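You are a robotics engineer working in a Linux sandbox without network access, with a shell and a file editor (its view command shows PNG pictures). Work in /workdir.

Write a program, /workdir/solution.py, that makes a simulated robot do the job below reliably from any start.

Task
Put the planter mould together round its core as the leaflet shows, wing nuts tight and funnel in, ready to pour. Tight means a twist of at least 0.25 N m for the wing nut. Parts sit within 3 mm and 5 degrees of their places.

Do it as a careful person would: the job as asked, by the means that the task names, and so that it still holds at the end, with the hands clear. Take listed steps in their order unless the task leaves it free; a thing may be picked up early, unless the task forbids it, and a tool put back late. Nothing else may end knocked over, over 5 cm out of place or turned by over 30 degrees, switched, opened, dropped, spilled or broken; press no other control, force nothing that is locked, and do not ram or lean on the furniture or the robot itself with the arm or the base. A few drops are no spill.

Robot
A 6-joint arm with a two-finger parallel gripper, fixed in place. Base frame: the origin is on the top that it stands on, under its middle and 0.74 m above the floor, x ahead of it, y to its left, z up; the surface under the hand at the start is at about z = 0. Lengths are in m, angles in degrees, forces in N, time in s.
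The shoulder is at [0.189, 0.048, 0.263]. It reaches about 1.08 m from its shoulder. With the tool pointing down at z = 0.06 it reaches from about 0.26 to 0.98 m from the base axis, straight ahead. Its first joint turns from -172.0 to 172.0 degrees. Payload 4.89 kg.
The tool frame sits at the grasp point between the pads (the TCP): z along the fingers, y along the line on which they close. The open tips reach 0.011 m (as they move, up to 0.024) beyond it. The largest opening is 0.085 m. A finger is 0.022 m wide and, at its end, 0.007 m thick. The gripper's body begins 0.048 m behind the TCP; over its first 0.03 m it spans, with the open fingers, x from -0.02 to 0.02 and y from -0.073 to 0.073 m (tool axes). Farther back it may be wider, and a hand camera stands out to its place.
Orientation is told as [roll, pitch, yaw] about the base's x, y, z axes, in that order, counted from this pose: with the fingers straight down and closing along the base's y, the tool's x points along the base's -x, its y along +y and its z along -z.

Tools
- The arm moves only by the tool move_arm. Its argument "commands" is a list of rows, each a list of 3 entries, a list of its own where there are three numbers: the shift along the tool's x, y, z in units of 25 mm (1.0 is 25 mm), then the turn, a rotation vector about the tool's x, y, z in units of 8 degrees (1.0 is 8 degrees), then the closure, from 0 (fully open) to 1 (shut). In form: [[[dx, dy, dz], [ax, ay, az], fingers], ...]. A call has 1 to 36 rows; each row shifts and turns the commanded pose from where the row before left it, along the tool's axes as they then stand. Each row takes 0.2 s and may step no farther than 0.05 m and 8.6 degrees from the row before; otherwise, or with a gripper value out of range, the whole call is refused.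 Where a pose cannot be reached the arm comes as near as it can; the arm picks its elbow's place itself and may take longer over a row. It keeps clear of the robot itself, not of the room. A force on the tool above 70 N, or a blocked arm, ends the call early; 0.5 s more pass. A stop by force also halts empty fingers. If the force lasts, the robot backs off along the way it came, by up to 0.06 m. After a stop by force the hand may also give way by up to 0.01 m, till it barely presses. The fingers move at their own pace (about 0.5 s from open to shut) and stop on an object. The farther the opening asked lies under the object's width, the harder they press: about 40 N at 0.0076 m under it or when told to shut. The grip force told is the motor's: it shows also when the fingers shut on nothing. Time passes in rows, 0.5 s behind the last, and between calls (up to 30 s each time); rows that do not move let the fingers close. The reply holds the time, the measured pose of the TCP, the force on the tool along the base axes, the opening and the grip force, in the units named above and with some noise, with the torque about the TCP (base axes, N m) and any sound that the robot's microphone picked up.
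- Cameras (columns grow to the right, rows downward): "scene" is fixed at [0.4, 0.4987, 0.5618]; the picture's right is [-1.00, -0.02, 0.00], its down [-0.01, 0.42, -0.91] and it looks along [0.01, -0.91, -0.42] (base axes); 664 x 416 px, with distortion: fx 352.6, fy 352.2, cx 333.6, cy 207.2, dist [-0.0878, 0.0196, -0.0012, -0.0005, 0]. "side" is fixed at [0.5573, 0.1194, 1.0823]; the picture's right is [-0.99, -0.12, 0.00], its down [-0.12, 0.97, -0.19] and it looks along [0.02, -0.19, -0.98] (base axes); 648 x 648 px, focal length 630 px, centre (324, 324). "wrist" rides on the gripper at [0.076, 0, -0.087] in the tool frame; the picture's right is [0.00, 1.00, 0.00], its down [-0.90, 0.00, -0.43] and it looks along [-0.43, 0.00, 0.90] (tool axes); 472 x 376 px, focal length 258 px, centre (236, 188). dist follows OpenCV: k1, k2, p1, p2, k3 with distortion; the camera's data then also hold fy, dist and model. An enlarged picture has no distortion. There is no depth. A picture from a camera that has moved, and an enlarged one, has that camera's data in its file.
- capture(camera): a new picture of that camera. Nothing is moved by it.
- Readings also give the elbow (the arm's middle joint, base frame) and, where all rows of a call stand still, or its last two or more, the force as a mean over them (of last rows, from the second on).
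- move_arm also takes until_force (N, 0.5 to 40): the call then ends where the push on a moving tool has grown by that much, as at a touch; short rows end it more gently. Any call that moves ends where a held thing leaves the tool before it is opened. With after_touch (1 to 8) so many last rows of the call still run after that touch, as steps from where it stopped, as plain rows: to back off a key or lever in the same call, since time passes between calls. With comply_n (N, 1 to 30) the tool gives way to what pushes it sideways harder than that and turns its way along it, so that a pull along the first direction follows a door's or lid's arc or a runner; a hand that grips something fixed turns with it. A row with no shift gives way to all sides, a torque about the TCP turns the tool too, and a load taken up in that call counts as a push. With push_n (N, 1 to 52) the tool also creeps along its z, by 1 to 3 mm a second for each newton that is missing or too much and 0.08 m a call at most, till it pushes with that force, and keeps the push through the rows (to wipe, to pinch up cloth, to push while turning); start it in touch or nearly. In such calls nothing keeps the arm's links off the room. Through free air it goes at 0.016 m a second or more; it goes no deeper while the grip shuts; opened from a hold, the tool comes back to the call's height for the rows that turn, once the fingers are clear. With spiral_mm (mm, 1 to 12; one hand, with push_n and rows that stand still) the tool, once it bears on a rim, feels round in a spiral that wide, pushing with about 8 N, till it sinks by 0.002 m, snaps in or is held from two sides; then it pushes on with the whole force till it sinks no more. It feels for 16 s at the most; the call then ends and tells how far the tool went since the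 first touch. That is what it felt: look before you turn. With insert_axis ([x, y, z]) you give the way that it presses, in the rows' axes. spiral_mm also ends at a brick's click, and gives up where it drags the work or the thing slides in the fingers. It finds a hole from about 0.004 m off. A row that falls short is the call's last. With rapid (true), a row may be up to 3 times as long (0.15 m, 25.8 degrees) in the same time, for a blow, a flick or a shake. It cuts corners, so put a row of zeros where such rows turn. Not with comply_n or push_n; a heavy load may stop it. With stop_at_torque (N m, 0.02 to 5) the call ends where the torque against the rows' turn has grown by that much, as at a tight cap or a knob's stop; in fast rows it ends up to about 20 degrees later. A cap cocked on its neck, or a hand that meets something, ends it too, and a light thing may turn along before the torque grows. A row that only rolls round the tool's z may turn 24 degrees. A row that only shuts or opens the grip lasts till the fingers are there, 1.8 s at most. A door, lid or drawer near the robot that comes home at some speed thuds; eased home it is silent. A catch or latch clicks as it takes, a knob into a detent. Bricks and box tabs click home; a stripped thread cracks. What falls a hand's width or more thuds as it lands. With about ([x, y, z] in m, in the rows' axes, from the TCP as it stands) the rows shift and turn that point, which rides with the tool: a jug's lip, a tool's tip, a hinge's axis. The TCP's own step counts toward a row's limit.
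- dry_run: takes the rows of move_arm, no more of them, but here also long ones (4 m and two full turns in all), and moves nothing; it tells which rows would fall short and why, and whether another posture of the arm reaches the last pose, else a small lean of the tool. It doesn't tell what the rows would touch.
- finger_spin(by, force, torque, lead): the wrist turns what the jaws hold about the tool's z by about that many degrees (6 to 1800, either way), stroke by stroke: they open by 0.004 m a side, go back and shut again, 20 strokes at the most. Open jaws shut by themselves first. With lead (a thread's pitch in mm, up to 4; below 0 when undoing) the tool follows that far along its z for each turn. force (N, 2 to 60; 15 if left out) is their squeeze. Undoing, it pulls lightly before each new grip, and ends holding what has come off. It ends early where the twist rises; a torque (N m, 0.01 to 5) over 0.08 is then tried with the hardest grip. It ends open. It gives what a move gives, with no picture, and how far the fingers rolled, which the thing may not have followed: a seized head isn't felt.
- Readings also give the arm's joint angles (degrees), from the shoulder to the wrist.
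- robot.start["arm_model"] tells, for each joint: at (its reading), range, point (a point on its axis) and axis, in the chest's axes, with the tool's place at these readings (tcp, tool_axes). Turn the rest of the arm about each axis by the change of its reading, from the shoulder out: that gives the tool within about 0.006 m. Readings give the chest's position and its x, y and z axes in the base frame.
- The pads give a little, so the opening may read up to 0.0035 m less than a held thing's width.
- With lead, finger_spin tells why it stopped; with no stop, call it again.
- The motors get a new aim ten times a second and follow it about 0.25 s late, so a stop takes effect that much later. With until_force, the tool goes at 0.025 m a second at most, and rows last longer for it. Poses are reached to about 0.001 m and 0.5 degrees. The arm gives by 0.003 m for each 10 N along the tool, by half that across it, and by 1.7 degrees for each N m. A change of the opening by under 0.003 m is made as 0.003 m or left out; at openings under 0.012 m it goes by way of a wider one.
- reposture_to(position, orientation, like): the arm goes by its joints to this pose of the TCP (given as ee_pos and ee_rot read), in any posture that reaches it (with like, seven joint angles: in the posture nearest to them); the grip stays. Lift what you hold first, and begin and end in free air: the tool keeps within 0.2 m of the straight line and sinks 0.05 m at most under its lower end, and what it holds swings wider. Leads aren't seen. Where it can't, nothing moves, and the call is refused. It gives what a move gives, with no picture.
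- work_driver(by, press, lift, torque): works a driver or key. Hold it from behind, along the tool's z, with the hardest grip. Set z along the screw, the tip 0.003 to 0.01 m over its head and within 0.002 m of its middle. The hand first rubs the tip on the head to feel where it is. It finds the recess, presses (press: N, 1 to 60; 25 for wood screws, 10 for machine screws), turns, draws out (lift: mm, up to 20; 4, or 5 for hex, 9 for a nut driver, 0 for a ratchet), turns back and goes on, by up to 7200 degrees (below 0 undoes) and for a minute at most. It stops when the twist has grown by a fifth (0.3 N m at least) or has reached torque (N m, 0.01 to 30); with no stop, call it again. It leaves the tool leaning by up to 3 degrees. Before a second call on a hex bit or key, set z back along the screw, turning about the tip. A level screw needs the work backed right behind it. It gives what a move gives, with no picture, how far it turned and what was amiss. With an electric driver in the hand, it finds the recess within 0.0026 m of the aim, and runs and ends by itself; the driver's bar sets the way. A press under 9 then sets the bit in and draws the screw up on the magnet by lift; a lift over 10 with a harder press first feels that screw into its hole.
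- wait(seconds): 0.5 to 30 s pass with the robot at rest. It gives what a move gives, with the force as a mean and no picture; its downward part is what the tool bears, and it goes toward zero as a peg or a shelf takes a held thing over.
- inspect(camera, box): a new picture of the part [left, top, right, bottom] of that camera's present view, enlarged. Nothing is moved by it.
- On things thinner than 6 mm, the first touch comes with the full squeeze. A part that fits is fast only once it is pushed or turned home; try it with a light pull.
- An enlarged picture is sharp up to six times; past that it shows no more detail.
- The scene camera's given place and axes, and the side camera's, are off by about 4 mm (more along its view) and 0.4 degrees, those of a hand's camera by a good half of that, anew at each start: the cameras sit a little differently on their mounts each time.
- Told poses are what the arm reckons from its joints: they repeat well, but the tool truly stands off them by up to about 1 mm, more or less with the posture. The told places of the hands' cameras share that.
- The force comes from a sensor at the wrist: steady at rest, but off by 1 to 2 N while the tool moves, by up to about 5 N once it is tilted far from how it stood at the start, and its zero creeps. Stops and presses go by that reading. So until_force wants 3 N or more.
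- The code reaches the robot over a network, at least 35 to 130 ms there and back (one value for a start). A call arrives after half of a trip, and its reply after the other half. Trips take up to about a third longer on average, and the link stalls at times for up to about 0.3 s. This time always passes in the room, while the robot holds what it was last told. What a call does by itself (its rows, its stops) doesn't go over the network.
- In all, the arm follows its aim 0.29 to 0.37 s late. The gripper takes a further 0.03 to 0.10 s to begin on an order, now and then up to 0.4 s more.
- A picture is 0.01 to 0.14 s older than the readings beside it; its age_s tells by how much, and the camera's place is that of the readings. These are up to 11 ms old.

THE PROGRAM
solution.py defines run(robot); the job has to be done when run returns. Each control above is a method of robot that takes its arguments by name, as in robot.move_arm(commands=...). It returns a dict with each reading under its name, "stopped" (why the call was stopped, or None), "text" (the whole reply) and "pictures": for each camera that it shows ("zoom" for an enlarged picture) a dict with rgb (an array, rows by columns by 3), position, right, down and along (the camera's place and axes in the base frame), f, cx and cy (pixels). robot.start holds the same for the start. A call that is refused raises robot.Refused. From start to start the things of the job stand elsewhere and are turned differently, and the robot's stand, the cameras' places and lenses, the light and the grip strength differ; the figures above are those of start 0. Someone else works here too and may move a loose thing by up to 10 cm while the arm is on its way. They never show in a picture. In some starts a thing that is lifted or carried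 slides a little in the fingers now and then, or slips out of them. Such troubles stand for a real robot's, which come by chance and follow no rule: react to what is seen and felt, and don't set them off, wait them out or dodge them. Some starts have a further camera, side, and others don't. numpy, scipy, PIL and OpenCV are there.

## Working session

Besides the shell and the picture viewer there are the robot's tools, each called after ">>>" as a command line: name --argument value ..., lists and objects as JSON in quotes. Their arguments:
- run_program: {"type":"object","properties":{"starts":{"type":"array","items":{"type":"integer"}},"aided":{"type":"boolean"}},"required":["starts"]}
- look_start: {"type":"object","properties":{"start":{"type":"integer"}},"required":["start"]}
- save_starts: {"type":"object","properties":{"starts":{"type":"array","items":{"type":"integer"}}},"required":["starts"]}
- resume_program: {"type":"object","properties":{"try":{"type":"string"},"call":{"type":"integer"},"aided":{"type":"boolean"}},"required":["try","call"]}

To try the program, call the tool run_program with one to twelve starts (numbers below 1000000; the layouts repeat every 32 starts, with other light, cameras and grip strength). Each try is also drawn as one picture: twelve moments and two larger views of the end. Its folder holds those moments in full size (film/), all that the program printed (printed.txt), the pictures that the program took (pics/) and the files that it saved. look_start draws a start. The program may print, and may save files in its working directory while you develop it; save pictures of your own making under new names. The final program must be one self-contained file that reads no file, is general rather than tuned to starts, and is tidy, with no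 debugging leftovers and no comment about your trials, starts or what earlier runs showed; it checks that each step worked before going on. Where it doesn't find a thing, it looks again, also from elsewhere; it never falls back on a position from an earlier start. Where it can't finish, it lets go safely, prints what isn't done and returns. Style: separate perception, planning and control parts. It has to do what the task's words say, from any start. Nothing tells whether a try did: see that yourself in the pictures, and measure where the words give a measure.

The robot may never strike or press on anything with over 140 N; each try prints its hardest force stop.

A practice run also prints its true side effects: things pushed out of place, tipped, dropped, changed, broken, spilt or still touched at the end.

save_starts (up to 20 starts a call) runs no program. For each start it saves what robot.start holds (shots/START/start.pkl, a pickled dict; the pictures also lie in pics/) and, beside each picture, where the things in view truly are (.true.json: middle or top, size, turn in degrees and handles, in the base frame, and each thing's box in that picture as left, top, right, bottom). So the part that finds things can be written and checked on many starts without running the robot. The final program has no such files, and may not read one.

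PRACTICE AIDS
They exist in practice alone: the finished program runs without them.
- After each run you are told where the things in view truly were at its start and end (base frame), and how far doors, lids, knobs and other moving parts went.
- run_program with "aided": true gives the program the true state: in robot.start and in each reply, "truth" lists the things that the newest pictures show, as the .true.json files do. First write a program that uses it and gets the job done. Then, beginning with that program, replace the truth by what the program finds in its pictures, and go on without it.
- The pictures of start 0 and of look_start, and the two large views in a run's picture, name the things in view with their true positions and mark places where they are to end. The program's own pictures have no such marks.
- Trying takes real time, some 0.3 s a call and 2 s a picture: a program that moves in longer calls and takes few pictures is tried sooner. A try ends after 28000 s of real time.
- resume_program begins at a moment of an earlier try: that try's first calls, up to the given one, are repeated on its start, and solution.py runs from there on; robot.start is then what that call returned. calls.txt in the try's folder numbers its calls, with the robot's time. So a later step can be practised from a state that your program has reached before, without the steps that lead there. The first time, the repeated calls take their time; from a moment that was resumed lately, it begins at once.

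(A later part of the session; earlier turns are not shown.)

```bash
cd /workdir && ls && wc -l src/*.py dev/*.py
```

```text
P.pkl
P2.pkl
P3.pkl
build.py
dev
geo
m_scene0.png
m_scene1.png
m_side0.png
m_side1.png
mont.py
o1.txt
o2.txt
pics
plan_all.sh
runs
shots
solution.py
src
start0
t.py
t2.py
t_list.py
t_plan.py
truthlib.py
v.png
v1.png
v2.png
   164 src/a_geometry.py
   151 src/b_parts.py
   261 src/c1_pictures.py
    99 src/c2_recognition.py
   158 src/c3_world.py
    81 src/d_kinematics.py
   142 src/e1_space.py
   171 src/e2_grasps.py
    27 src/e3_seats.py
    89 src/f_arm.py
     2 dev/_state.py
    19 dev/collect.py
    54 dev/common.py
    80 dev/exp1.py
    19 dev/load.py
     3 dev/mk_nut.py
    60 dev/probe_base.py
    19 dev/probe_dry.py
     7 dev/run1.py
    11 dev/run2.py
    36 dev/run3.py
    80 dev/shapefit.py
    47 dev/shapes0.py
    33 dev/t_rec.py
    50 dev/truthworld.py
  1863 total
```

```bash
cd /workdir && cat src/a_geometry.py src/b_parts.py
```

```text
import itertools
from functools import cached_property, lru_cache

import cv2
import numpy as np
from scipy.sparse.csgraph import dijkstra
from scipy.spatial import cKDTree
from scipy.spatial.transform import Rotation

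MM = 1e-3
UP = np.array([0.0, 0.0, 1.0])


# ======================================================================================
# Geometry: rigid transforms and triangle meshes
# ======================================================================================

def unit(v):
    return v / np.maximum(np.linalg.norm(v, axis=-1, keepdims=True), 1e-12)


def cross(a, b):
    return np.array([a[1] * b[2] - a[2] * b[1], a[2] * b[0] - a[0] * b[2], a[0] * b[1] - a[1] * b[0]])


def frame(rot=None, pos=(0.0, 0.0, 0.0)):
    T = np.eye(4)
    if rot is not None:
        T[:3, :3] = rot
    T[:3, 3] = pos
    return T


def shift(x=0.0, y=0.0, z=0.0):
    return frame(pos=(x, y, z))


def turn(axis, degrees):
    c, s = np.cos(np.radians(degrees)), np.sin(np.radians(degrees))
    i, j = {"x": (1, 2), "y": (2, 0), "z": (0, 1)}[axis]
    T = np.eye(4)
    T[i, i], T[i, j], T[j, i], T[j, j] = c, -s, s, c
    return T


def twist(x):
    """The transform with shift x[:3] and rotation vector x[3:6]."""
    return frame(cv2.Rodrigues(np.asarray(x[3:6], float))[0], x[:3])


def inverse(T):
    return frame(T[:3, :3].T, -T[:3, :3].T @ T[:3, 3])


def apply(T, points):
    return points @ T[:3, :3].T + T[:3, 3]


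def nudged(T, x):
    """T shifted by x[:3] and turned by x[3:6] about its own origin, in the outer axes."""
    return frame(twist(x)[:3, :3] @ T[:3, :3], T[:3, 3] + x[:3])


def rotation_vector(rot):
    return Rotation.from_matrix(rot[:3, :3]).as_rotvec()


def gap(A, B):
    """Distance (m) and angle (degrees) between two poses."""
    cosine = (np.trace(A[:3, :3].T @ B[:3, :3]) - 1) / 2
    return np.linalg.norm(A[:3, 3] - B[:3, 3]), np.degrees(np.arccos(np.clip(cosine, -1, 1)))


def angle_between(a, b):
    return np.degrees(np.arccos(np.clip(unit(a) @ unit(b), -1, 1)))


def heading(v):
    return np.degrees(np.arctan2(v[1], v[0]))


def wrap(degrees, period=360.0):
    return (degrees + period / 2) % period - period / 2


def straight(start, end, step=0.03, degrees=7.0):
    """Evenly spaced poses along the straight way from start (left out) to end."""
    distance, angle = gap(start, end)
    count = max(1, int(np.ceil(max(distance / step, angle / degrees))))
    x = np.r_[end[:3, 3] - start[:3, 3], rotation_vector(end @ inverse(start))]
    return [nudged(start, x * k / count) for k in range(1, count + 1)]


class Mesh:
    """Closed triangle surfaces, with the edges that can show in a picture."""

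    def __init__(self, solids):
        vertices, faces, count = [], [], 0
        for v, f in solids:
            _, first, index = np.unique(np.round(v, 7) + 0.0, axis=0, return_index=True, return_inverse=True)
            f = first[index.ravel()][f]
            f = f[(f[:, 0] != f[:, 1]) & (f[:, 1] != f[:, 2]) & (f[:, 0] != f[:, 2])]
            if np.sum(v[f[:, 0]] * np.cross(v[f[:, 1]], v[f[:, 2]])) < 0:
                f = f[:, ::-1]
            vertices.append(v)
            faces.append(f + count)
            count += len(v)
        self.vertices, self.faces = np.vstack(vertices), np.vstack(faces)
        self.triangles = self.vertices[self.faces]
        a, b, c = self.triangles.transpose(1, 0, 2)
        self.normals = unit(np.cross(b - a, c - a) * 1e6)
        pairs = np.sort(self.faces[:, [[0, 1], [1, 2], [2, 0]]].reshape(-1, 2), axis=1)
        order = np.lexsort(pairs.T)
        twin = np.flatnonzero(np.all(pairs[order[1:]] == pairs[order[:-1]], axis=1))
        self.edges = pairs[order[twin]]
        self.sides = np.stack([order[twin], order[twin + 1]], axis=1) // 3
        self.crease = np.sum(self.normals[self.sides[:, 0]] * self.normals[self.sides[:, 1]], axis=1) < 0.9

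    def facing(self, eye):
        return np.sum(self.normals * (eye - self.triangles[:, 0]), axis=1) > 0

    def hides(self, eye, points):
        """Whether the mesh lies between the eye and each point (both in the mesh's frame)."""
        a, b, c = (self.triangles[self.facing(eye)] - eye).transpose(1, 0, 2)
        rays = points - eye
        rays = (rays - unit(rays) * 0.4 * MM).astype(np.float32)
        hit = np.ones((len(rays), len(a)), bool)
        for p, q in ((a, b), (b, c), (c, a)):
            hit &= rays @ unit(np.cross(p, q) * 1e6).T.astype(np.float32) < -2e-7
        normal = unit(np.cross(b - a, c - a) * 1e6)
        hit &= rays @ normal.T.astype(np.float32) < np.sum(normal * a, axis=1)
        return hit.any(axis=1)


def sweep(sections, closed):
    """The solid through a series of outlines (sections x corners x 3), as a ring or with capped ends."""
    m, n = sections.shape[:2]
    i, j = np.meshgrid(np.arange(m if closed else m - 1), np.arange(n), indexing="ij")
    a, b, c, d = i * n + j, i * n + (j + 1) % n, (i + 1) % m * n + (j + 1) % n, (i + 1) % m * n + j
    faces = [np.stack(f, axis=-1).reshape(-1, 3) for f in ((a, b, c), (a, c, d))]
    if not closed:
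        fan = np.array([(0, k + 1, k) for k in range(1, n - 1)])
        faces += [fan, fan[:, ::-1] + (m - 1) * n]
    return sections.reshape(-1, 3), np.vstack(faces)


def lathe(profile, steps, at=(0.0, 0.0), phase=0.0):
    """The solid of revolution of a closed (radius, height) outline given in mm."""
    r, z = np.array(profile, float).T
    angle = np.radians(phase) + np.arange(steps)[:, None] * 2 * np.pi / steps
    return sweep(np.stack([at[0] + r * np.cos(angle), at[1] + r * np.sin(angle), z + 0 * angle], axis=-1) * MM, True)


def slab(outline, low, high):
    """The prism over a convex (x, y) outline, in mm."""
    return sweep(np.array([[(x, y, z) for x, y in outline] for z in (low, high)], float) * MM, False)


def rectangle(half_x, half_y):
    return [(half_x, half_y), (-half_x, half_y), (-half_x, -half_y), (half_x, -half_y)]


def moved(solid, T):
    return apply(T, solid[0]), solid[1]


# ======================================================================================
# The parts of the mould and the hand (dimensions in mm, origins at the bottom)
# ======================================================================================

def plate_solids(steps):
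    rings = [((110, 75), 0), ((110, 75), 20), ((51.1, 51.1), 20), ((50.9, 50.9), 17)]
    body = sweep(np.array([[(x, y, z) for x, y in rectangle(*half)] for half, z in rings]) * MM, False)
    stud = [(0, 20), (8, 20), (8, 107.2), (4, 107.2), (4, 130), (3, 132.7), (0, 132.7)]
    return [body] + [lathe(stud, steps // 2, at=(x, 0)) for x in (-80, 80)]


def foot_solids(steps):
    rib = sweep(np.array([[(x, -3, 8), (x, 3, 8), (x, 0, 11)] for x in (26, 47)]) * MM, False)
    return [slab(rectangle(50, 50), 0, 7.9),
            lathe([(46.8, 8), (49.9, 8), (49.9, 12), (48.3, 12), (46.8, 10.4)], steps),
            lathe([(0, 8), (27.2, 8), (27.2, 20.5), (25.6, 22), (0, 22)], 8),
            lathe([(0, 22), (5, 22), (5, 31.5), (3.5, 33), (0, 33)], steps // 2)] + [
        moved(rib, turn("z", angle)) for angle in (0, 90, 180, 270)]


def core_solids(steps):
    return [lathe([(0, 0), (19, 0), (16.2, 37), (13.5, 40), (6, 40), (6, 59), (5, 60), (0, 60)], steps)]


def side_solids(steps):
    """A quarter of the wall; the mould's axis lies SIDE_RADIUS behind its origin."""
    sections = []
    for share, end in [(-1, True)] + [(s, False) for s in np.linspace(-1, 1, steps // 4 + 1)] + [(1, True)]:
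        corners = []
        for radius, z in [(27.6, 0), (46, 0), (46, 48), (42, 48), (42, 64), (40, 66), (27.6, 66)]:
            angle = share * (np.pi / 4 - (0.2 if end else 3.4) / radius)
            if radius < 30:
                radius *= np.cos(np.pi / 8) / np.cos(abs(angle) - np.pi / 8)
            corners.append((radius * np.cos(angle) - SIDE_RADIUS, radius * np.sin(angle), max(z, 3.2 * end)))
        sections.append(corners)
    return [sweep(np.array(sections) * MM, False)]


def collar_solids(steps):
    return [lathe([(44.1, 0), (48, 0), (48, 34), (44.1, 34), (42.6, 32.5), (42.6, 1.5)], steps)]


def bar_solids(steps):
    def with_hole(x, radius, left, right):
        angle = np.arange(steps // 2) * 4 * np.pi / steps
        way = np.stack([np.cos(angle), np.sin(angle)], axis=1)
        border = way / np.abs(way).max(axis=1, keepdims=True)
        border = np.stack([np.interp(border[:, 0], [-1, 1], [left, right]), 16.85 * border[:, 1]], axis=1)
        hole, mouth = way * radius + (x, 0), way * (radius + 1.5) + (x, 0)
        rings = [(border, 0), (border, 13.85), (mouth, 13.85), (hole, 12.4), (hole, 1.5), (mouth, 0)]
        return np.stack([np.c_[ring, np.full(len(ring), z)] for ring, z in rings], axis=1) * MM

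    thirds = [(-80, 4.5, -97.85, -40), (0, 7.7, -40, 40), (80, 4.5, 40, 97.85)]
    solids = [sweep(with_hole(*third), True) for third in thirds]
    vertices = np.vstack([v for v, _ in solids])
    faces = np.vstack([f + k * len(solids[0][0]) for k, (_, f) in enumerate(solids)])
    seam = np.all(np.isclose(np.abs(vertices[faces][..., 0]), 40 * MM), axis=1) & (np.ptp(vertices[faces][..., 0], axis=1) < MM)
    return [(vertices, faces[~seam])]


def nut_solids(steps):
    outline = [(7, 2.4), (20.2, 7.2), (21, 9), (21, 19.6), (19.9, 21.8), (16.7, 23), (11.9, 21.9), (7, 11)]
    wing = moved(slab(outline, -1.9, 1.9), turn("x", 90))
    hub = lathe([(5.3, 0), (9.5, 0), (8.1, 13), (4.7, 13), (4.1, 1.2)], steps // 2)
    return [hub, wing, moved(wing, turn("z", 180))]


def funnel_solids(steps):
    return [lathe([(4.7, 0), (6.3, 0), (7.3, 1), (7.3, 13.5), (10.7, 13.5), (26, 36), (26, 48), (24, 48), (24, 36.7),
                   (4.7, 13.7)], steps)]


def leaflet_solids(_):
    return [sweep(np.array([[(x, 0, 0), (x, 153.5, 265), (x, 193, 0)] for x in (-210, 210)]) * MM, False)]


def surface_points(mesh, spacing):
    """Points that cover a mesh, about one in each cube of the given size."""
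    points = []
    for a, b, c in mesh.triangles:
        u, v = (np.linspace(0, 1, int(1.5 * np.linalg.norm(edge) / spacing) + 2) for edge in (b - a, c - b))
        points.append((a + u[:, None, None] * (b - a + v[None, :, None] * (c - b))).reshape(-1, 3))
    points = np.vstack([mesh.vertices] + points)
    return points[np.unique(np.floor(points / spacing), axis=0, return_index=True)[1]]


class Kind:
    """A kind of part: its shape, its colour, the ways it can lie (upright first) and its symmetry."""

    def __init__(self, name, colour, solids, tilts, period, count=1):
        self.name, self.colour, self.period, self.count = name, colour, period, count
        self.mesh, self.rough = Mesh(solids(64)), Mesh(solids(16))
        self.centre = (self.mesh.vertices.min(axis=0) + self.mesh.vertices.max(axis=0)) / 2
        self.radius = np.linalg.norm(self.mesh.vertices - self.centre, axis=1).max()
        self.points = surface_points(Mesh(solids(32)), np.interp(self.radius, [0.1, 0.14, 0.27], [3, 6, 8]) * MM)
        self.rests = []
        for tilt in tilts:
            centre = apply(tilt, self.centre)
            self.rests.append(shift(-centre[0], -centre[1], -apply(tilt, self.mesh.vertices)[:, 2].min()) @ tilt)

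    def lying(self, rest, x, y, yaw):
        return shift(x, y) @ turn("z", yaw) @ self.rests[rest]

    def span(self, rest):
        """After how many degrees of yaw the part looks the same again as it lies; 0 if it always does."""
        return self.period if abs(self.rests[rest][2, 2]) > 0.999 else 360


SIDE_RADIUS = 33.0
UPRIGHT, INVERTED = np.eye(4), turn("x", 180)
PLATE = Kind("plate", "grey", plate_solids, [UPRIGHT], 180)
FOOT = Kind("foot piece", "blue", foot_solids, [UPRIGHT], 90)
CORE = Kind("core", "grey", core_solids, [UPRIGHT, turn("x", 94.3)], 0)
SIDE = Kind("side piece", "teal", side_solids, [UPRIGHT, turn("y", -90), turn("y", 90), INVERTED], 360, count=4)
COLLAR = Kind("collar", "orange", collar_solids, [UPRIGHT, turn("x", 90)], 0)
BAR = Kind("clamp bar", "wood", bar_solids, [UPRIGHT, turn("x", 90)], 180)
NUT = Kind("wing nut", "brass", nut_solids, [UPRIGHT, turn("x", 96.6)], 180, count=2)
FUNNEL = Kind("funnel", "yellow", funnel_solids, [UPRIGHT, turn("x", 62.6), INVERTED], 0)
KINDS = [PLATE, FOOT, CORE, SIDE, COLLAR, BAR, NUT, FUNNEL]
LEAFLET = Kind("leaflet", "grey", leaflet_solids, [UPRIGHT], 360)
PLINTH = Mesh([slab([(165, 125), (-115, 125), (-115, -220), (165, -220)], 65, 105)])

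FULL_OPENING, PAD_HALF = 0.0853, 0.011


def finger_reach(opening):
    """How far the finger tips stand beyond the TCP at an opening."""
    return np.sqrt(0.0572 ** 2 - (opening / 2 - 0.0053) ** 2) - 0.0325


@lru_cache(maxsize=64)
def hand_boxes(opening):
    """The hand as boxes in the tool frame: (lowest corners, highest corners). The first two are the fingers."""
    y, tip = opening / 2 / MM, finger_reach(opening) / MM
    paired = [((-11, y, tip - 38), (11, y + 7.2, tip)),
              ((-14, y + 6, tip - 38), (14, y + 14, tip - 30)),
              ((-20, y + 1, tip - 56), (20, y + 31, tip - 38)),
              ((-20, 0, -94), (20, 62 + 0.27 * y, tip - 56))]
    boxes = []
    for (x0, y0, z0), (x1, y1, z1) in paired:
        boxes += [((x0, y0, z0), (x1, y1, z1)), ((x0, -y1, z0), (x1, -y0, z1))]
    boxes += [((-20, -35, -90), (20, 35, -48)), ((-38, -38, -135), (38, 38, -84)), ((-57, -19, -114), (-35, 19, -72)),
              ((38, -7, -125), (70, 7, -96)), ((64, -16, -114), (97, 16, -74))]
    return np.array(boxes).transpose(1, 0, 2) * MM


def box_corners(low, high):
    pick = np.array(list(itertools.product((0, 1), repeat=3)))
    return low[:, None] + pick * (high - low)[:, None]
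```

```bash
cd /workdir && cat src/c1_pictures.py
```

```text
class Part:
    """A part and where it is believed to be."""

    def __init__(self, kind, pose):
        self.kind, self.pose = kind, pose

    @property
    def centre(self):
        return apply(self.pose, self.kind.centre)

    @property
    def points(self):
        return apply(self.pose, self.kind.points)


# ======================================================================================
# Perception: pictures
# ======================================================================================

EDGE_BINS = 12
TABLE_HUE = (0.38, 0.12)
COLOURS = {"grey": (-0.55, -0.1, -0.2, 0.12), "teal": (-9, -0.45, -0.2, 0.2), "blue": (-9, -0.2, -9, -0.18),
           "orange": (0, 9, 0.08, 9), "wood": (-0.45, 0.03, 0.05, 0.45), "brass": (-0.4, 0.12, 0.15, 9),
           "yellow": (-0.35, 0.05, 0.45, 9)}


class Picture:
    """A picture and its camera. The lens holds that camera's corrections: shift, turn and focal length."""

    def __init__(self, data, lens, mount=None, opening=None):
        self.rgb, self.f, self.lens, self.opening = data["rgb"], data["f"], lens, opening
        self.size = np.array(self.rgb.shape[1::-1])
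        self.centre = np.array([data["cx"], data["cy"]]) - 0.5
        u, _, vt = np.linalg.svd(np.stack([data["right"], data["down"], data["along"]], axis=1))
        self.told = frame(u @ vt, data["position"])
        self.tool = None if mount is None else self.told @ inverse(mount)

    @property
    def eye(self):
        return apply(self.told, self.lens[:3])

    def pixels(self, points, change=0.0):
        lens = self.lens + change
        p = apply(inverse(self.told @ twist(lens)), points)
        return self.centre + self.f * (1 + lens[6]) * p[..., :2] / np.maximum(p[..., 2:], MM)

    def contains(self, pixels, border=0):
        return np.all((pixels >= border) & (pixels <= self.size - 1 - border), axis=-1)

    def ground(self, pixel, height):
        """Where a pixel's ray meets a level plane; None if it does not."""
        ray = (self.told @ twist(self.lens))[:3, :3] @ np.r_[(pixel - self.centre) / (self.f * (1 + self.lens[6])), 1]
        return self.eye + ray * (height - self.eye[2]) / ray[2] if ray[2] < -0.1 else None

    def behind_hand(self, points):
        if self.tool is None:
            return np.zeros(len(points), bool)
        low, high = hand_boxes(self.opening)[:, :-2]
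        eye, points = apply(inverse(self.tool), self.eye), apply(inverse(self.tool), points)
        rays = (points - eye)[:, None] + 1e-12
        a, b = (low - eye) / rays, (high - eye) / rays
        near, far = np.minimum(a, b).max(axis=2), np.maximum(a, b).min(axis=2)
        return np.any((near < far) & (near < 1) & (far > 0), axis=1)

    def mask_of(self, polygons, scale=1.0):
        """The pixels that convex bodies cover, each given by its corners."""
        mask = np.zeros(np.rint(self.size[::-1] * scale).astype(int), np.uint8)
        corners = np.clip((self.pixels(polygons) + 0.5) * scale - 0.5, -3e4, 3e4)
        for outline in np.rint(corners * 4).astype(np.int32):
            cv2.fillConvexPoly(mask, cv2.convexHull(outline) if len(outline) > 3 else outline, 1, shift=2)
        return mask > 0

    def hand_mask(self):
        low, high = hand_boxes(self.opening)[:, :-4]
        return self.mask_of(apply(self.tool, box_corners(low - MM, high + MM)))

    def silhouette(self, part, scale=1.0):
        mesh = part.kind.rough
        return self.mask_of(apply(part.pose, mesh.triangles[mesh.facing(apply(inverse(part.pose), self.eye))]), scale)

    def pixels_per_metre(self, point):
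        return self.f / np.linalg.norm(point - self.eye)

    @cached_property
    def hues(self):
        """log(red / green) and log(green / blue), counted from the table top's, and where that top shows."""
        light = np.log(cv2.GaussianBlur(self.rgb.astype(np.float32), (0, 0), 0.8) + 8)
        u, v = light[..., 0] - light[..., 1], light[..., 1] - light[..., 2]
        reddish = (u > 0.2) & (u - v > 0.1) & (v < 0.5 * u + 0.03) & (v > -0.1)
        table = (np.median(u[reddish]), np.median(v[reddish])) if reddish.mean() > 0.03 else TABLE_HUE
        u, v = u - table[0], v - table[1]
        bare = (np.hypot(u / 0.14, (v - 0.25 * u) / 0.07) < 1).astype(np.float32)
        usual = cv2.blur(bare * light[..., 1], (121, 121)) / (cv2.blur(bare, (121, 121)) + 1e-6)
        return u, v, cv2.medianBlur((bare * (light[..., 1] < usual + 0.3)).astype(np.uint8), 3) > 0

    @property
    def bare(self):
        return self.hues[2]

    def coloured(self, colour):
        (u, v, bare), (u0, u1, v0, v1) = self.hues, COLOURS[colour]
        return ~bare & (u0 < u) & (u < u1) & (v0 < v) & (v < v1)

    @cached_property
    def tone(self):
        return cv2.GaussianBlur(16 * np.sqrt(self.rgb.astype(np.float32)), (0, 0), 1.0)

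    @cached_property
    def gradient(self):
        """Strength and direction of the colour gradient, and the least strength that stands out from the grain."""
        gx, gy = (cv2.Sobel(self.tone, cv2.CV_32F, *order) / 8 for order in ((1, 0), (0, 1)))
        xx, yy, xy = (gx * gx).sum(axis=2), (gy * gy).sum(axis=2), (gx * gy).sum(axis=2)
        strength = np.sqrt((xx + yy + np.hypot(xx - yy, 2 * xy)) / 2)
        return strength, np.arctan2(2 * xy, xx - yy) / 2, max(1.0, 2.5 * float(np.percentile(strength, 40)))

    @cached_property
    def edge_distance(self):
        """For each direction, the distance from every pixel to the nearest edge that faces that way."""
        strength, angle, floor = self.gradient
        dx, dy = ((100 * strength * along(angle)).astype(np.int16) for along in (np.cos, np.sin))
        edges = cv2.Canny(dx, dy, 100 * floor, 150 * floor, L2gradient=True) > 0
        maps = []
        for k in range(EDGE_BINS):
            alike = edges & (np.abs(wrap(np.degrees(angle) - k * 180 / EDGE_BINS, 180)) < 200 / EDGE_BINS)
            maps.append(cv2.distanceTransform((~alike).astype(np.uint8), cv2.DIST_L2, 3))
        return np.minimum(np.stack(maps) * 4, 255).astype(np.uint8)

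    def distance_to_edge(self, pixels, normals):
        bins = np.rint(np.arctan2(normals[:, 1], normals[:, 0]) * EDGE_BINS / np.pi).astype(int) % EDGE_BINS
        x, y = (np.clip(pixels[..., k] + 0.5, 0, self.size[k] - 1).astype(np.int32) for k in (0, 1))
        return self.edge_distance[bins, y, x] * np.float32(0.25)

    def edges_across(self, pixels, normals, reach, count=3):
        """Offsets and weights of the strongest edges along each normal, to a fraction of a pixel."""
        steps, colours = np.arange(-reach - 1.5, reach + 1.51, 0.5), 0.0
        for aside in (-2, 0, 2):
            at = (pixels + aside * normals[:, ::-1] * (-1, 1))[:, None] + steps[:, None] * normals[:, None]
            colours = colours + cv2.remap(self.tone, at.astype(np.float32), None, cv2.INTER_CUBIC,
                                          borderMode=cv2.BORDER_REPLICATE) / 3
        strength = np.linalg.norm(colours[:, 2:] - colours[:, :-2], axis=2) / self.gradient[2]
        a, b, c = strength[:, :-2], strength[:, 1:-1], strength[:, 2:]
        offsets = steps[2:-2] + 0.25 * (a - c) / np.minimum(a - 2 * b + c, -1e-6)
        weights = np.where((b > a) & (b >= c) & (b > 0.8), b / (b + 3), 0)
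        best = np.argsort(-weights, axis=1)[:, :count]
        return np.take_along_axis(offsets, best, 1), np.take_along_axis(weights, best, 1)


# ======================================================================================
# Perception: fitting the parts' edges to pictures
# ======================================================================================

def leeway(x, y, z, roll, pitch, yaw):
    """How far a pose may be off, given in mm and degrees."""
    return np.r_[np.array([x, y, z]) * MM, np.radians([roll, pitch, yaw])]


def visible_edges(picture, parts, others, most=500):
    """Points on those edges of the parts that show in the picture, and the edges' normals there."""
    starts, ends = [], []
    for part in parts:
        mesh = part.kind.mesh
        front = mesh.facing(apply(inverse(part.pose), picture.eye))[mesh.sides]
        edges = mesh.edges[(front[:, 0] != front[:, 1]) | (mesh.crease & front.any(axis=1))]
        a, b = (apply(part.pose, mesh.vertices[edges[:, k]]) for k in (0, 1))
        pieces = np.ceil(np.linalg.norm(b - a, axis=1) / (4 * MM)).astype(int)
        which = np.repeat(np.arange(len(a)), pieces)
        step = ((b - a) / np.maximum(pieces, 1)[:, None])[which]
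        starts.append(a[which] + step * (np.arange(len(which)) - (np.cumsum(pieces) - pieces)[which])[:, None])
        ends.append(starts[-1] + step)
    a, b = np.vstack(starts), np.vstack(ends)
    way = picture.pixels(b) - picture.pixels(a)
    length = np.linalg.norm(way, axis=1) * picture.contains(picture.pixels((a + b) / 2), -20)
    run = np.cumsum(length)
    marks = np.arange(1.0, run[-1], max(3.0, run[-1] / (2 * most)))
    which = np.searchsorted(run, marks)
    points = b[which] + (a - b)[which] * ((run[which] - marks) / length[which])[:, None]
    shown = picture.contains(picture.pixels(points), 4) & ~picture.behind_hand(points)
    rays = unit(points - picture.eye)
    for part in [*parts, *others]:
        near = shown & (np.linalg.norm(np.cross(rays, part.centre - picture.eye), axis=1) < part.kind.radius)
        if near.any():
            local = inverse(part.pose)
            shown[near] = ~part.kind.mesh.hides(apply(local, picture.eye), apply(local, points[near]))
    return points[shown], unit(way[which][shown])[:, ::-1] * (-1, 1)


class Fit:
    """The rigid motion that lays some parts' edges best on the pictures' edges.

    spread: the leeway of that motion in the frame `about`; others: parts that may hide these;
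    lens_spread: the leeway of the camera's corrections, where these are to be found too.
    """

    def __init__(self, parts, pictures, spread, others=(), about=None, lens_spread=np.zeros(7)):
        self.parts, self.pictures, self.others = parts, pictures, others
        self.about = shift(*parts[0].centre) if about is None else about
        spread = np.r_[spread, lens_spread]
        self.scale = np.diag(spread)[:, spread > 0]
        self.x = np.zeros(self.scale.shape[1])
        self.score, self.doubt = 0.0, spread[:6]
        for stage, reach in ((self._search, 1.0), (self._search, 0.25), (self._refine, 4.0), (self._refine, 2.5)):
            views = self._views()
            if sum(len(view[1]) for view in views) < 20:
                self.score = 0.0
                break
            stage(views, reach)
        self.motion, self.lens_change = self._motion(self.x), (self.scale @ self.x)[6:]
        self.poses = [self.motion @ part.pose for part in parts]

    def _motion(self, x):
        return self.about @ twist(self.scale @ x) @ inverse(self.about)

    def _views(self):
        """For each picture: the edge points' pixels, their normals, and how the pixels move with the unknowns."""
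        motion, views = self._motion(self.x), []
        parts = [Part(part.kind, motion @ part.pose) for part in self.parts]
        for picture in self.pictures:
            points, normals = visible_edges(picture, parts, self.others)
            if len(points):
                points = apply(inverse(motion), points)
                at = [picture.pixels(apply(self._motion(x), points), (self.scale @ x)[6:])
                      for x in [self.x, *(self.x + 0.01 * np.eye(len(self.x)))]]
                views.append((picture, at[0], normals, 100 * np.stack([u - at[0] for u in at[1:]], axis=2)))
        return views

    def _search(self, views, reach):
        """Random search, ever closer round the best steps so far."""
        thin = 1 + sum(len(view[1]) for view in views) // 250
        views = [(picture, *(a[::thin].astype(np.float32) for a in arrays)) for picture, *arrays in views]
        slopes = np.vstack([np.einsum("ij,ijk->ik", normals, slope) for _, _, normals, slope in views])
        effect, axes = np.linalg.eigh(slopes.T @ slopes / len(slopes))
        effect = np.sqrt(np.maximum(effect, 1e-9))
        random, best = np.random.default_rng(0), np.zeros((1, len(self.x)))
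        for blur in np.geomspace(max(1.5 * reach * effect.max(), 2.0), 0.7, 6):
            noise = random.standard_normal((1200, len(self.x))) * np.minimum(1.2 * reach, blur / effect) @ axes.T
            steps = np.vstack([best, best[np.arange(1200) % len(best)] + noise]).astype(np.float32)
            tolerance, cost = np.float32(1.5 + 0.4 * blur), 0.0
            for picture, pixels, normals, slope in views:
                moved_to = pixels + (steps @ slope.reshape(-1, len(self.x)).T).reshape(len(steps), -1, 2)
                cost = cost + np.minimum(picture.distance_to_edge(moved_to, normals) / tolerance, 1).sum(axis=1)
            cost = cost / len(slopes) + 0.004 * np.sum((self.x + steps) ** 2, axis=1)
            best = steps[np.argsort(cost)[:24]]
        self.x = self.x + best[0]

    def _refine(self, views, reach):
        """Robust least squares on the edges near by."""
        slopes = np.vstack([np.einsum("ij,ijk->ik", normals, slope) for _, _, normals, slope in views])
        found = [picture.edges_across(pixels, normals, reach) for picture, pixels, normals, _ in views]
        offsets, strengths = (np.vstack(column) for column in zip(*found))
        step = np.zeros(len(self.x))
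        for blur in np.geomspace(0.6 * reach, 0.35 * reach, 6):
            weights = strengths * np.exp(-0.5 * ((offsets - (slopes @ step)[:, None]) / blur) ** 2)
            weights *= 0.1 / blur ** 2 / (weights.sum(axis=1, keepdims=True) + 0.1)
            information = slopes.T @ (slopes * weights.sum(axis=1, keepdims=True)) + np.eye(len(step))
            step = np.linalg.solve(information, slopes.T @ (weights * offsets).sum(axis=1) - self.x)
        self.x = self.x + step
        self.doubt = np.sqrt(np.diag(self.scale @ np.linalg.inv(information) @ self.scale.T))[:6]
        self.score = np.mean(np.concatenate([picture.distance_to_edge(pixels + slope @ step, normals) < 1.6
                                             for picture, pixels, normals, slope in views]))
```

```bash
cd /workdir && cat src/c2_recognition.py src/c3_world.py
```

```text
# ======================================================================================
# Perception: telling parts by their colour and outline
# ======================================================================================

def widened(mask, pixels):
    return cv2.distanceTransform((~mask).astype(np.uint8), cv2.DIST_L2, 3) <= pixels


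def hidden_by(picture, parts):
    """The pixels that the hand, the robot's plinth or some parts take up, with a seam round them."""
    mask = picture.hand_mask() | picture.mask_of(PLINTH.vertices[None])
    for part in parts:
        if picture.contains(picture.pixels(part.points[::20])).any():
            mask |= widened(picture.silhouette(part), 1 + 3 * MM * picture.pixels_per_metre(part.centre))
    return mask


def blobs_of(picture, region):
    """The patches in a region that are not bare table and are large enough to be a part, largest first."""
    mask = cv2.morphologyEx((region & ~picture.bare).astype(np.uint8), cv2.MORPH_OPEN, np.ones((2, 2)))
    count, labels, stats, centres = cv2.connectedComponentsWithStats(mask)
    blobs = []
    for label in sorted(range(1, count), key=lambda label: -stats[label, cv2.CC_STAT_AREA]):
        place = picture.ground(centres[label], 0.0)
        if place is not None and stats[label, cv2.CC_STAT_AREA] > (14 * MM * picture.pixels_per_metre(place)) ** 2:
            blobs.append(labels == label)
    return blobs


def evidence(picture, kind, hidden):
    """For each pixel: how much it speaks for a part of this kind, whether it shows, whether it has the kind's colour."""
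    own = picture.coloured(kind.colour) & ~hidden
    return np.dstack([0.5 * own + 0.5 * (~picture.bare & ~hidden), ~hidden, own]).astype(np.float32)


def likeness(picture, part, hidden):
    """How well a part's silhouette matches the colours (0 to 1); None if too little of the part shows."""
    inside = picture.silhouette(part)
    around = widened(inside, 8 * MM * picture.pixels_per_metre(part.centre)) & ~inside
    maps = evidence(picture, part.kind, hidden)
    credit, shown, _ = maps[inside].sum(axis=0)
    if shown * picture.contains(picture.pixels(part.points[::5])).mean() <= 0.55 * inside.sum():
        return None
    return credit / (shown + maps[around, 2].sum())


def guesses(picture, kind, blob, hidden):
    """Slides the kind's silhouettes over a blob: (match, part) for each way that it may lie on the table."""
    pixel = np.argwhere(blob).mean(axis=0)[::-1]
    place = picture.ground(pixel, kind.centre[2])
    if place is None:
        return []
    scale = min(1.0, 28 / (kind.radius * picture.pixels_per_metre(place)))
    size = np.rint(picture.size * scale).astype(int)
    maps = cv2.resize(evidence(picture, kind, hidden | ~widened(blob, 4)), size, interpolation=cv2.INTER_AREA)
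    maps[..., 1] = cv2.resize((~hidden).astype(np.float32), size, interpolation=cv2.INTER_AREA)
    seam, found = int(8 * MM * picture.pixels_per_metre(place) * scale) + 1, []
    for rest in range(len(kind.rests)):
        height = apply(kind.rests[rest], kind.centre)[2]
        place = picture.ground(pixel, height)
        for yaw in range(0, kind.span(rest) or 1, 5 if kind.radius > 0.09 else 15):
            inside = picture.silhouette(Part(kind, kind.lying(rest, *place[:2], yaw)), scale)
            if not inside.any() or maps[..., 2].sum() < 0.12 * inside.sum():
                break
            around = widened(inside, seam) & ~inside
            x, y, w, h = cv2.boundingRect((inside | around).astype(np.uint8))
            kernels = [mask[y:y + h, x:x + w].astype(np.float32) for mask in (inside, inside, around)]
            credit, shown, spill = (cv2.filter2D(maps[..., k], -1, kernels[k], borderType=cv2.BORDER_CONSTANT)
                                    for k in range(3))
            match = credit / (np.maximum(shown, 0.8 * inside.sum()) + spill)
            _, best, _, at = cv2.minMaxLoc(match)
            moved_to = picture.ground(pixel + (np.array(at) - (x + w // 2, y + h // 2)) / scale, height)
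            if moved_to is not None:
                found.append((best, Part(kind, kind.lying(rest, *moved_to[:2], yaw))))
    return found


def on_table(distance, degrees, part):
    """The leeway of a part that lies on the table."""
    round_about = part.kind.period == 0 and abs(part.pose[2, 2]) > 0.999
    return leeway(distance, distance, 0.7, 0, 0, 0 if round_about else degrees)


def recognise(picture, blob, hidden, others, kinds):
    """The part that explains a blob best, with the grade of that explanation; (0, None) if none does."""
    found = sorted((guess for kind in kinds for guess in guesses(picture, kind, blob, hidden)), key=lambda g: -g[0])
    tried, best = [], (0.0, None)
    for match, part in found:
        if match < max(0.45, found[0][0] - 0.15) or len(tried) == 6:
            break
        if all(other.kind is not part.kind or gap(other.pose, part.pose)[1] > 20 for other in tried):
            tried.append(part)
            fit = Fit([part], [picture], on_table(3, 6, part), others)
            part = Part(part.kind, fit.poses[0])
            grade = fit.score * (likeness(picture, part, hidden) or 0)
            best = max(best, (grade, part), key=lambda entry: entry[0])
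    return best


# ======================================================================================
# Perception: the map of the table and what is known to be on it
# ======================================================================================

class Floor:
    """A grid over the table top that tells where it has been seen bare and where something unknown stands."""

    CELL, HALF, CLUTTER_HEIGHT = 0.005, 1.3, 0.06

    def __init__(self):
        steps = np.arange(-self.HALF, self.HALF, self.CELL)
        self.cells = np.stack(np.meshgrid(steps, steps, 0.0), axis=-1)[:, :, 0]
        self.bare, self.foreign = np.zeros((2, len(steps), len(steps)), bool)
        self.outline = np.zeros((0, 2))

    def cells_of(self, picture, mask):
        pixels = picture.pixels(self.cells).astype(np.float32)
        return cv2.remap(mask.astype(np.uint8), pixels, None, cv2.INTER_NEAREST) > 0

    def add_bare(self, picture):
        self.bare |= self.cells_of(picture, ~widened(~picture.bare | picture.hand_mask(), 1))
        self.foreign &= ~self.bare

    def add_foreign(self, picture, unknown, known):
        self.foreign &= ~self.cells_of(picture, known)
        self.foreign |= self.cells_of(picture, unknown) & ~self.bare

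    def trace_outline(self):
        solid = cv2.morphologyEx(self.bare.astype(np.uint8), cv2.MORPH_OPEN, np.ones((9, 9))) > 0
        if solid.any():
            self.outline = cv2.convexHull(self.cells[solid, :2].astype(np.float32))[:, 0]

    def depth(self, point):
        """How far inside the table's outline a point lies."""
        return cv2.pointPolygonTest(self.outline, (float(point[0]), float(point[1])), True) if len(self.outline) else -1

    def inside(self, margin):
        mask = np.zeros(self.bare.shape, np.uint8)
        cv2.fillConvexPoly(mask, np.rint((self.outline + self.HALF) / self.CELL).astype(np.int32), 1)
        return ~widened(mask == 0, margin / self.CELL)

    def region(self, picture):
        """The pixels in which something on the table may show."""
        sight = cv2.convexHull(self.cells[self.inside(0.012) & self.cells_of(picture, np.ones_like(picture.bare))][:, :2]
                               .astype(np.float32))
        if sight is None:
            return np.zeros_like(picture.bare)
        return picture.mask_of(np.c_[sight[:, 0], np.zeros(len(sight))][None])

    def clutter(self):
        """Points that fill the room above whatever is unknown."""
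        spots = self.cells[cv2.morphologyEx(self.foreign.astype(np.uint8), cv2.MORPH_OPEN, np.ones((3, 3))) > 0]
        return np.vstack([spots + height * UP for height in np.linspace(0.01, self.CLUTTER_HEIGHT, 6)])

    def leaflet(self):
        """The leaflet stands where a straight edge of its width parts bare table from hidden table; None if nowhere."""
        left, top, width, height = cv2.boundingRect(self.bare.astype(np.uint8))
        window = np.s_[top:top + height, left:left + width]
        bare, hidden = (mask[window].astype(np.float32) for mask in (self.bare, self.inside(0.01) & ~self.bare))
        half, best = LEAFLET.mesh.vertices[:, 0].max(), (0.7, None)
        steps = np.arange(-50, 51) * self.CELL
        for yaw in range(0, 360, 3):
            x, y, _ = apply(turn("z", -yaw), np.stack(np.meshgrid(steps, steps, 0.0), axis=-1)[:, :, 0]).transpose(2, 0, 1)
            along, beside = np.abs(x) < half, np.abs(np.abs(x) - half - 0.012) < 0.012
            front, flanks, edge, back = (mask / mask.sum() for mask in (
                along & (np.abs(y + 0.01) < 0.01), beside & (np.abs(y - 0.012) < 0.012),
                along & (np.abs(y - 0.01) < 0.01), along & (np.abs(y - 0.07) < 0.05)))
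            match = cv2.filter2D(bare, -1, 0.35 * front + 0.2 * flanks) + cv2.filter2D(hidden, -1, 0.2 * edge + 0.25 * back)
            _, peak, _, (column, row) = cv2.minMaxLoc(match)
            if peak > best[0]:
                best = (peak, Part(LEAFLET, shift(*self.cells[window][row, column]) @ turn("z", yaw)))
        return best[1]

    def wall(self, leaflet):
        """The table's edge behind the leaflet, as (normal, offset); it runs square to the longest edge seen."""
        corners = cv2.approxPolyDP(self.outline, 0.008, True)[:, 0]
        sides = sorted(corners - np.roll(corners, 1, axis=0), key=lambda side: -np.linalg.norm(side))
        skews = [wrap(heading(side) - heading(leaflet.pose[:3, 1]), 90) for side in sides]
        normal = (turn("z", next((skew for skew in skews if abs(skew) < 10), 0)) @ leaflet.pose)[:3, 1]
        return normal, np.max(leaflet.points @ normal)

    def near(self, point, radius):
        return np.linalg.norm(self.cells[..., :2] - point[:2], axis=2) < radius


class World:
    """What is known to stand on the table: the leaflet, the plate with what is seated on it, and the loose parts."""

    GOOD = 0.45

    def __init__(self):
        self.floor, self.wall = Floor(), (np.array([1.0, 0.0, 0.0]), 9.0)
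        self.leaflet, self.plate, self.plate_lost = None, None, True
        self.seated, self.loose = [], []

    @property
    def mould(self):
        if self.plate is None:
            return []
        return [self.plate] + [Part(kind, self.plate.pose @ pose) for kind, pose in self.seated]

    def things(self, but=None):
        return [part for part in (self.leaflet, *self.mould, *self.loose) if part is not None and part is not but]

    def clouds(self, but=None):
        return [self.floor.clutter()] + [part.points for part in self.things(but)]

    def place_leaflet(self, pictures):
        self.leaflet = self.leaflet or self.floor.leaflet()
        if self.leaflet:
            self.leaflet.pose = Fit([self.leaflet], pictures, leeway(8, 6, 0, 0, 0, 1.5), self.loose).poses[0]
            self.wall = self.floor.wall(self.leaflet)

    def observe(self, eyes):
        """Takes a picture: forgets the parts that are gone from their places, and names what is not yet explained."""
        picture = eyes.wide()
        self.floor.add_bare(picture)
        self.floor.trace_outline()
        self.loose = [part for part in self.loose if not self._gone(picture, part)]
        self.plate_lost = self.plate_lost or self._gone(picture, self.plate)
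        region = self.floor.region(picture)
        blobs = blobs_of(picture, region & ~hidden_by(picture, self._sure()))
        for blob in blobs:
            if np.sum(blob & ~hidden_by(picture, self._sure())) > 0.3 * blob.sum():
                self._identify(eyes, picture, blob)
        known = hidden_by(picture, self._sure())
        self.floor.add_foreign(picture, sum(blobs_of(picture, region & ~known), np.zeros_like(known)),
                               known & ~picture.hand_mask())

    def _sure(self):
        return [part for part in (self.leaflet, *self.loose) if part] if self.plate_lost else self.things()

    def _gone(self, picture, part):
        match = likeness(picture, part, hidden_by(picture, self.things(but=part)))
        return match is not None and match < 0.55

    def _identify(self, eyes, wide, blob):
        pixels = np.argwhere(blob)[:, ::-1]
        picture = eyes.enlarged(pixels, 6 + 0.1 * np.ptp(pixels))
        ratio = picture.f / wide.f
        placing = np.c_[ratio * np.eye(2), picture.centre - ratio * wide.centre]
        blob = cv2.warpAffine(widened(blob, 2).astype(np.uint8), placing, tuple(picture.size.tolist())) > 0
        for _ in range(4):
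            hidden = hidden_by(picture, self._sure())
            rest = sum(blobs_of(picture, blob & ~hidden), np.zeros_like(blob))
            if not rest.any():
                return
            grade, part = recognise(picture, rest, hidden, self._sure(), KINDS[:1] if self.plate_lost else KINDS[1:])
            if grade < self.GOOD:
                return
            if part.kind is PLATE:
                if self.plate and gap(self.plate.pose, part.pose)[1] > 90:
                    part.pose = part.pose @ turn("z", 180)
                self.plate, self.plate_lost = part, False
                return
            self.loose.append(part)
```

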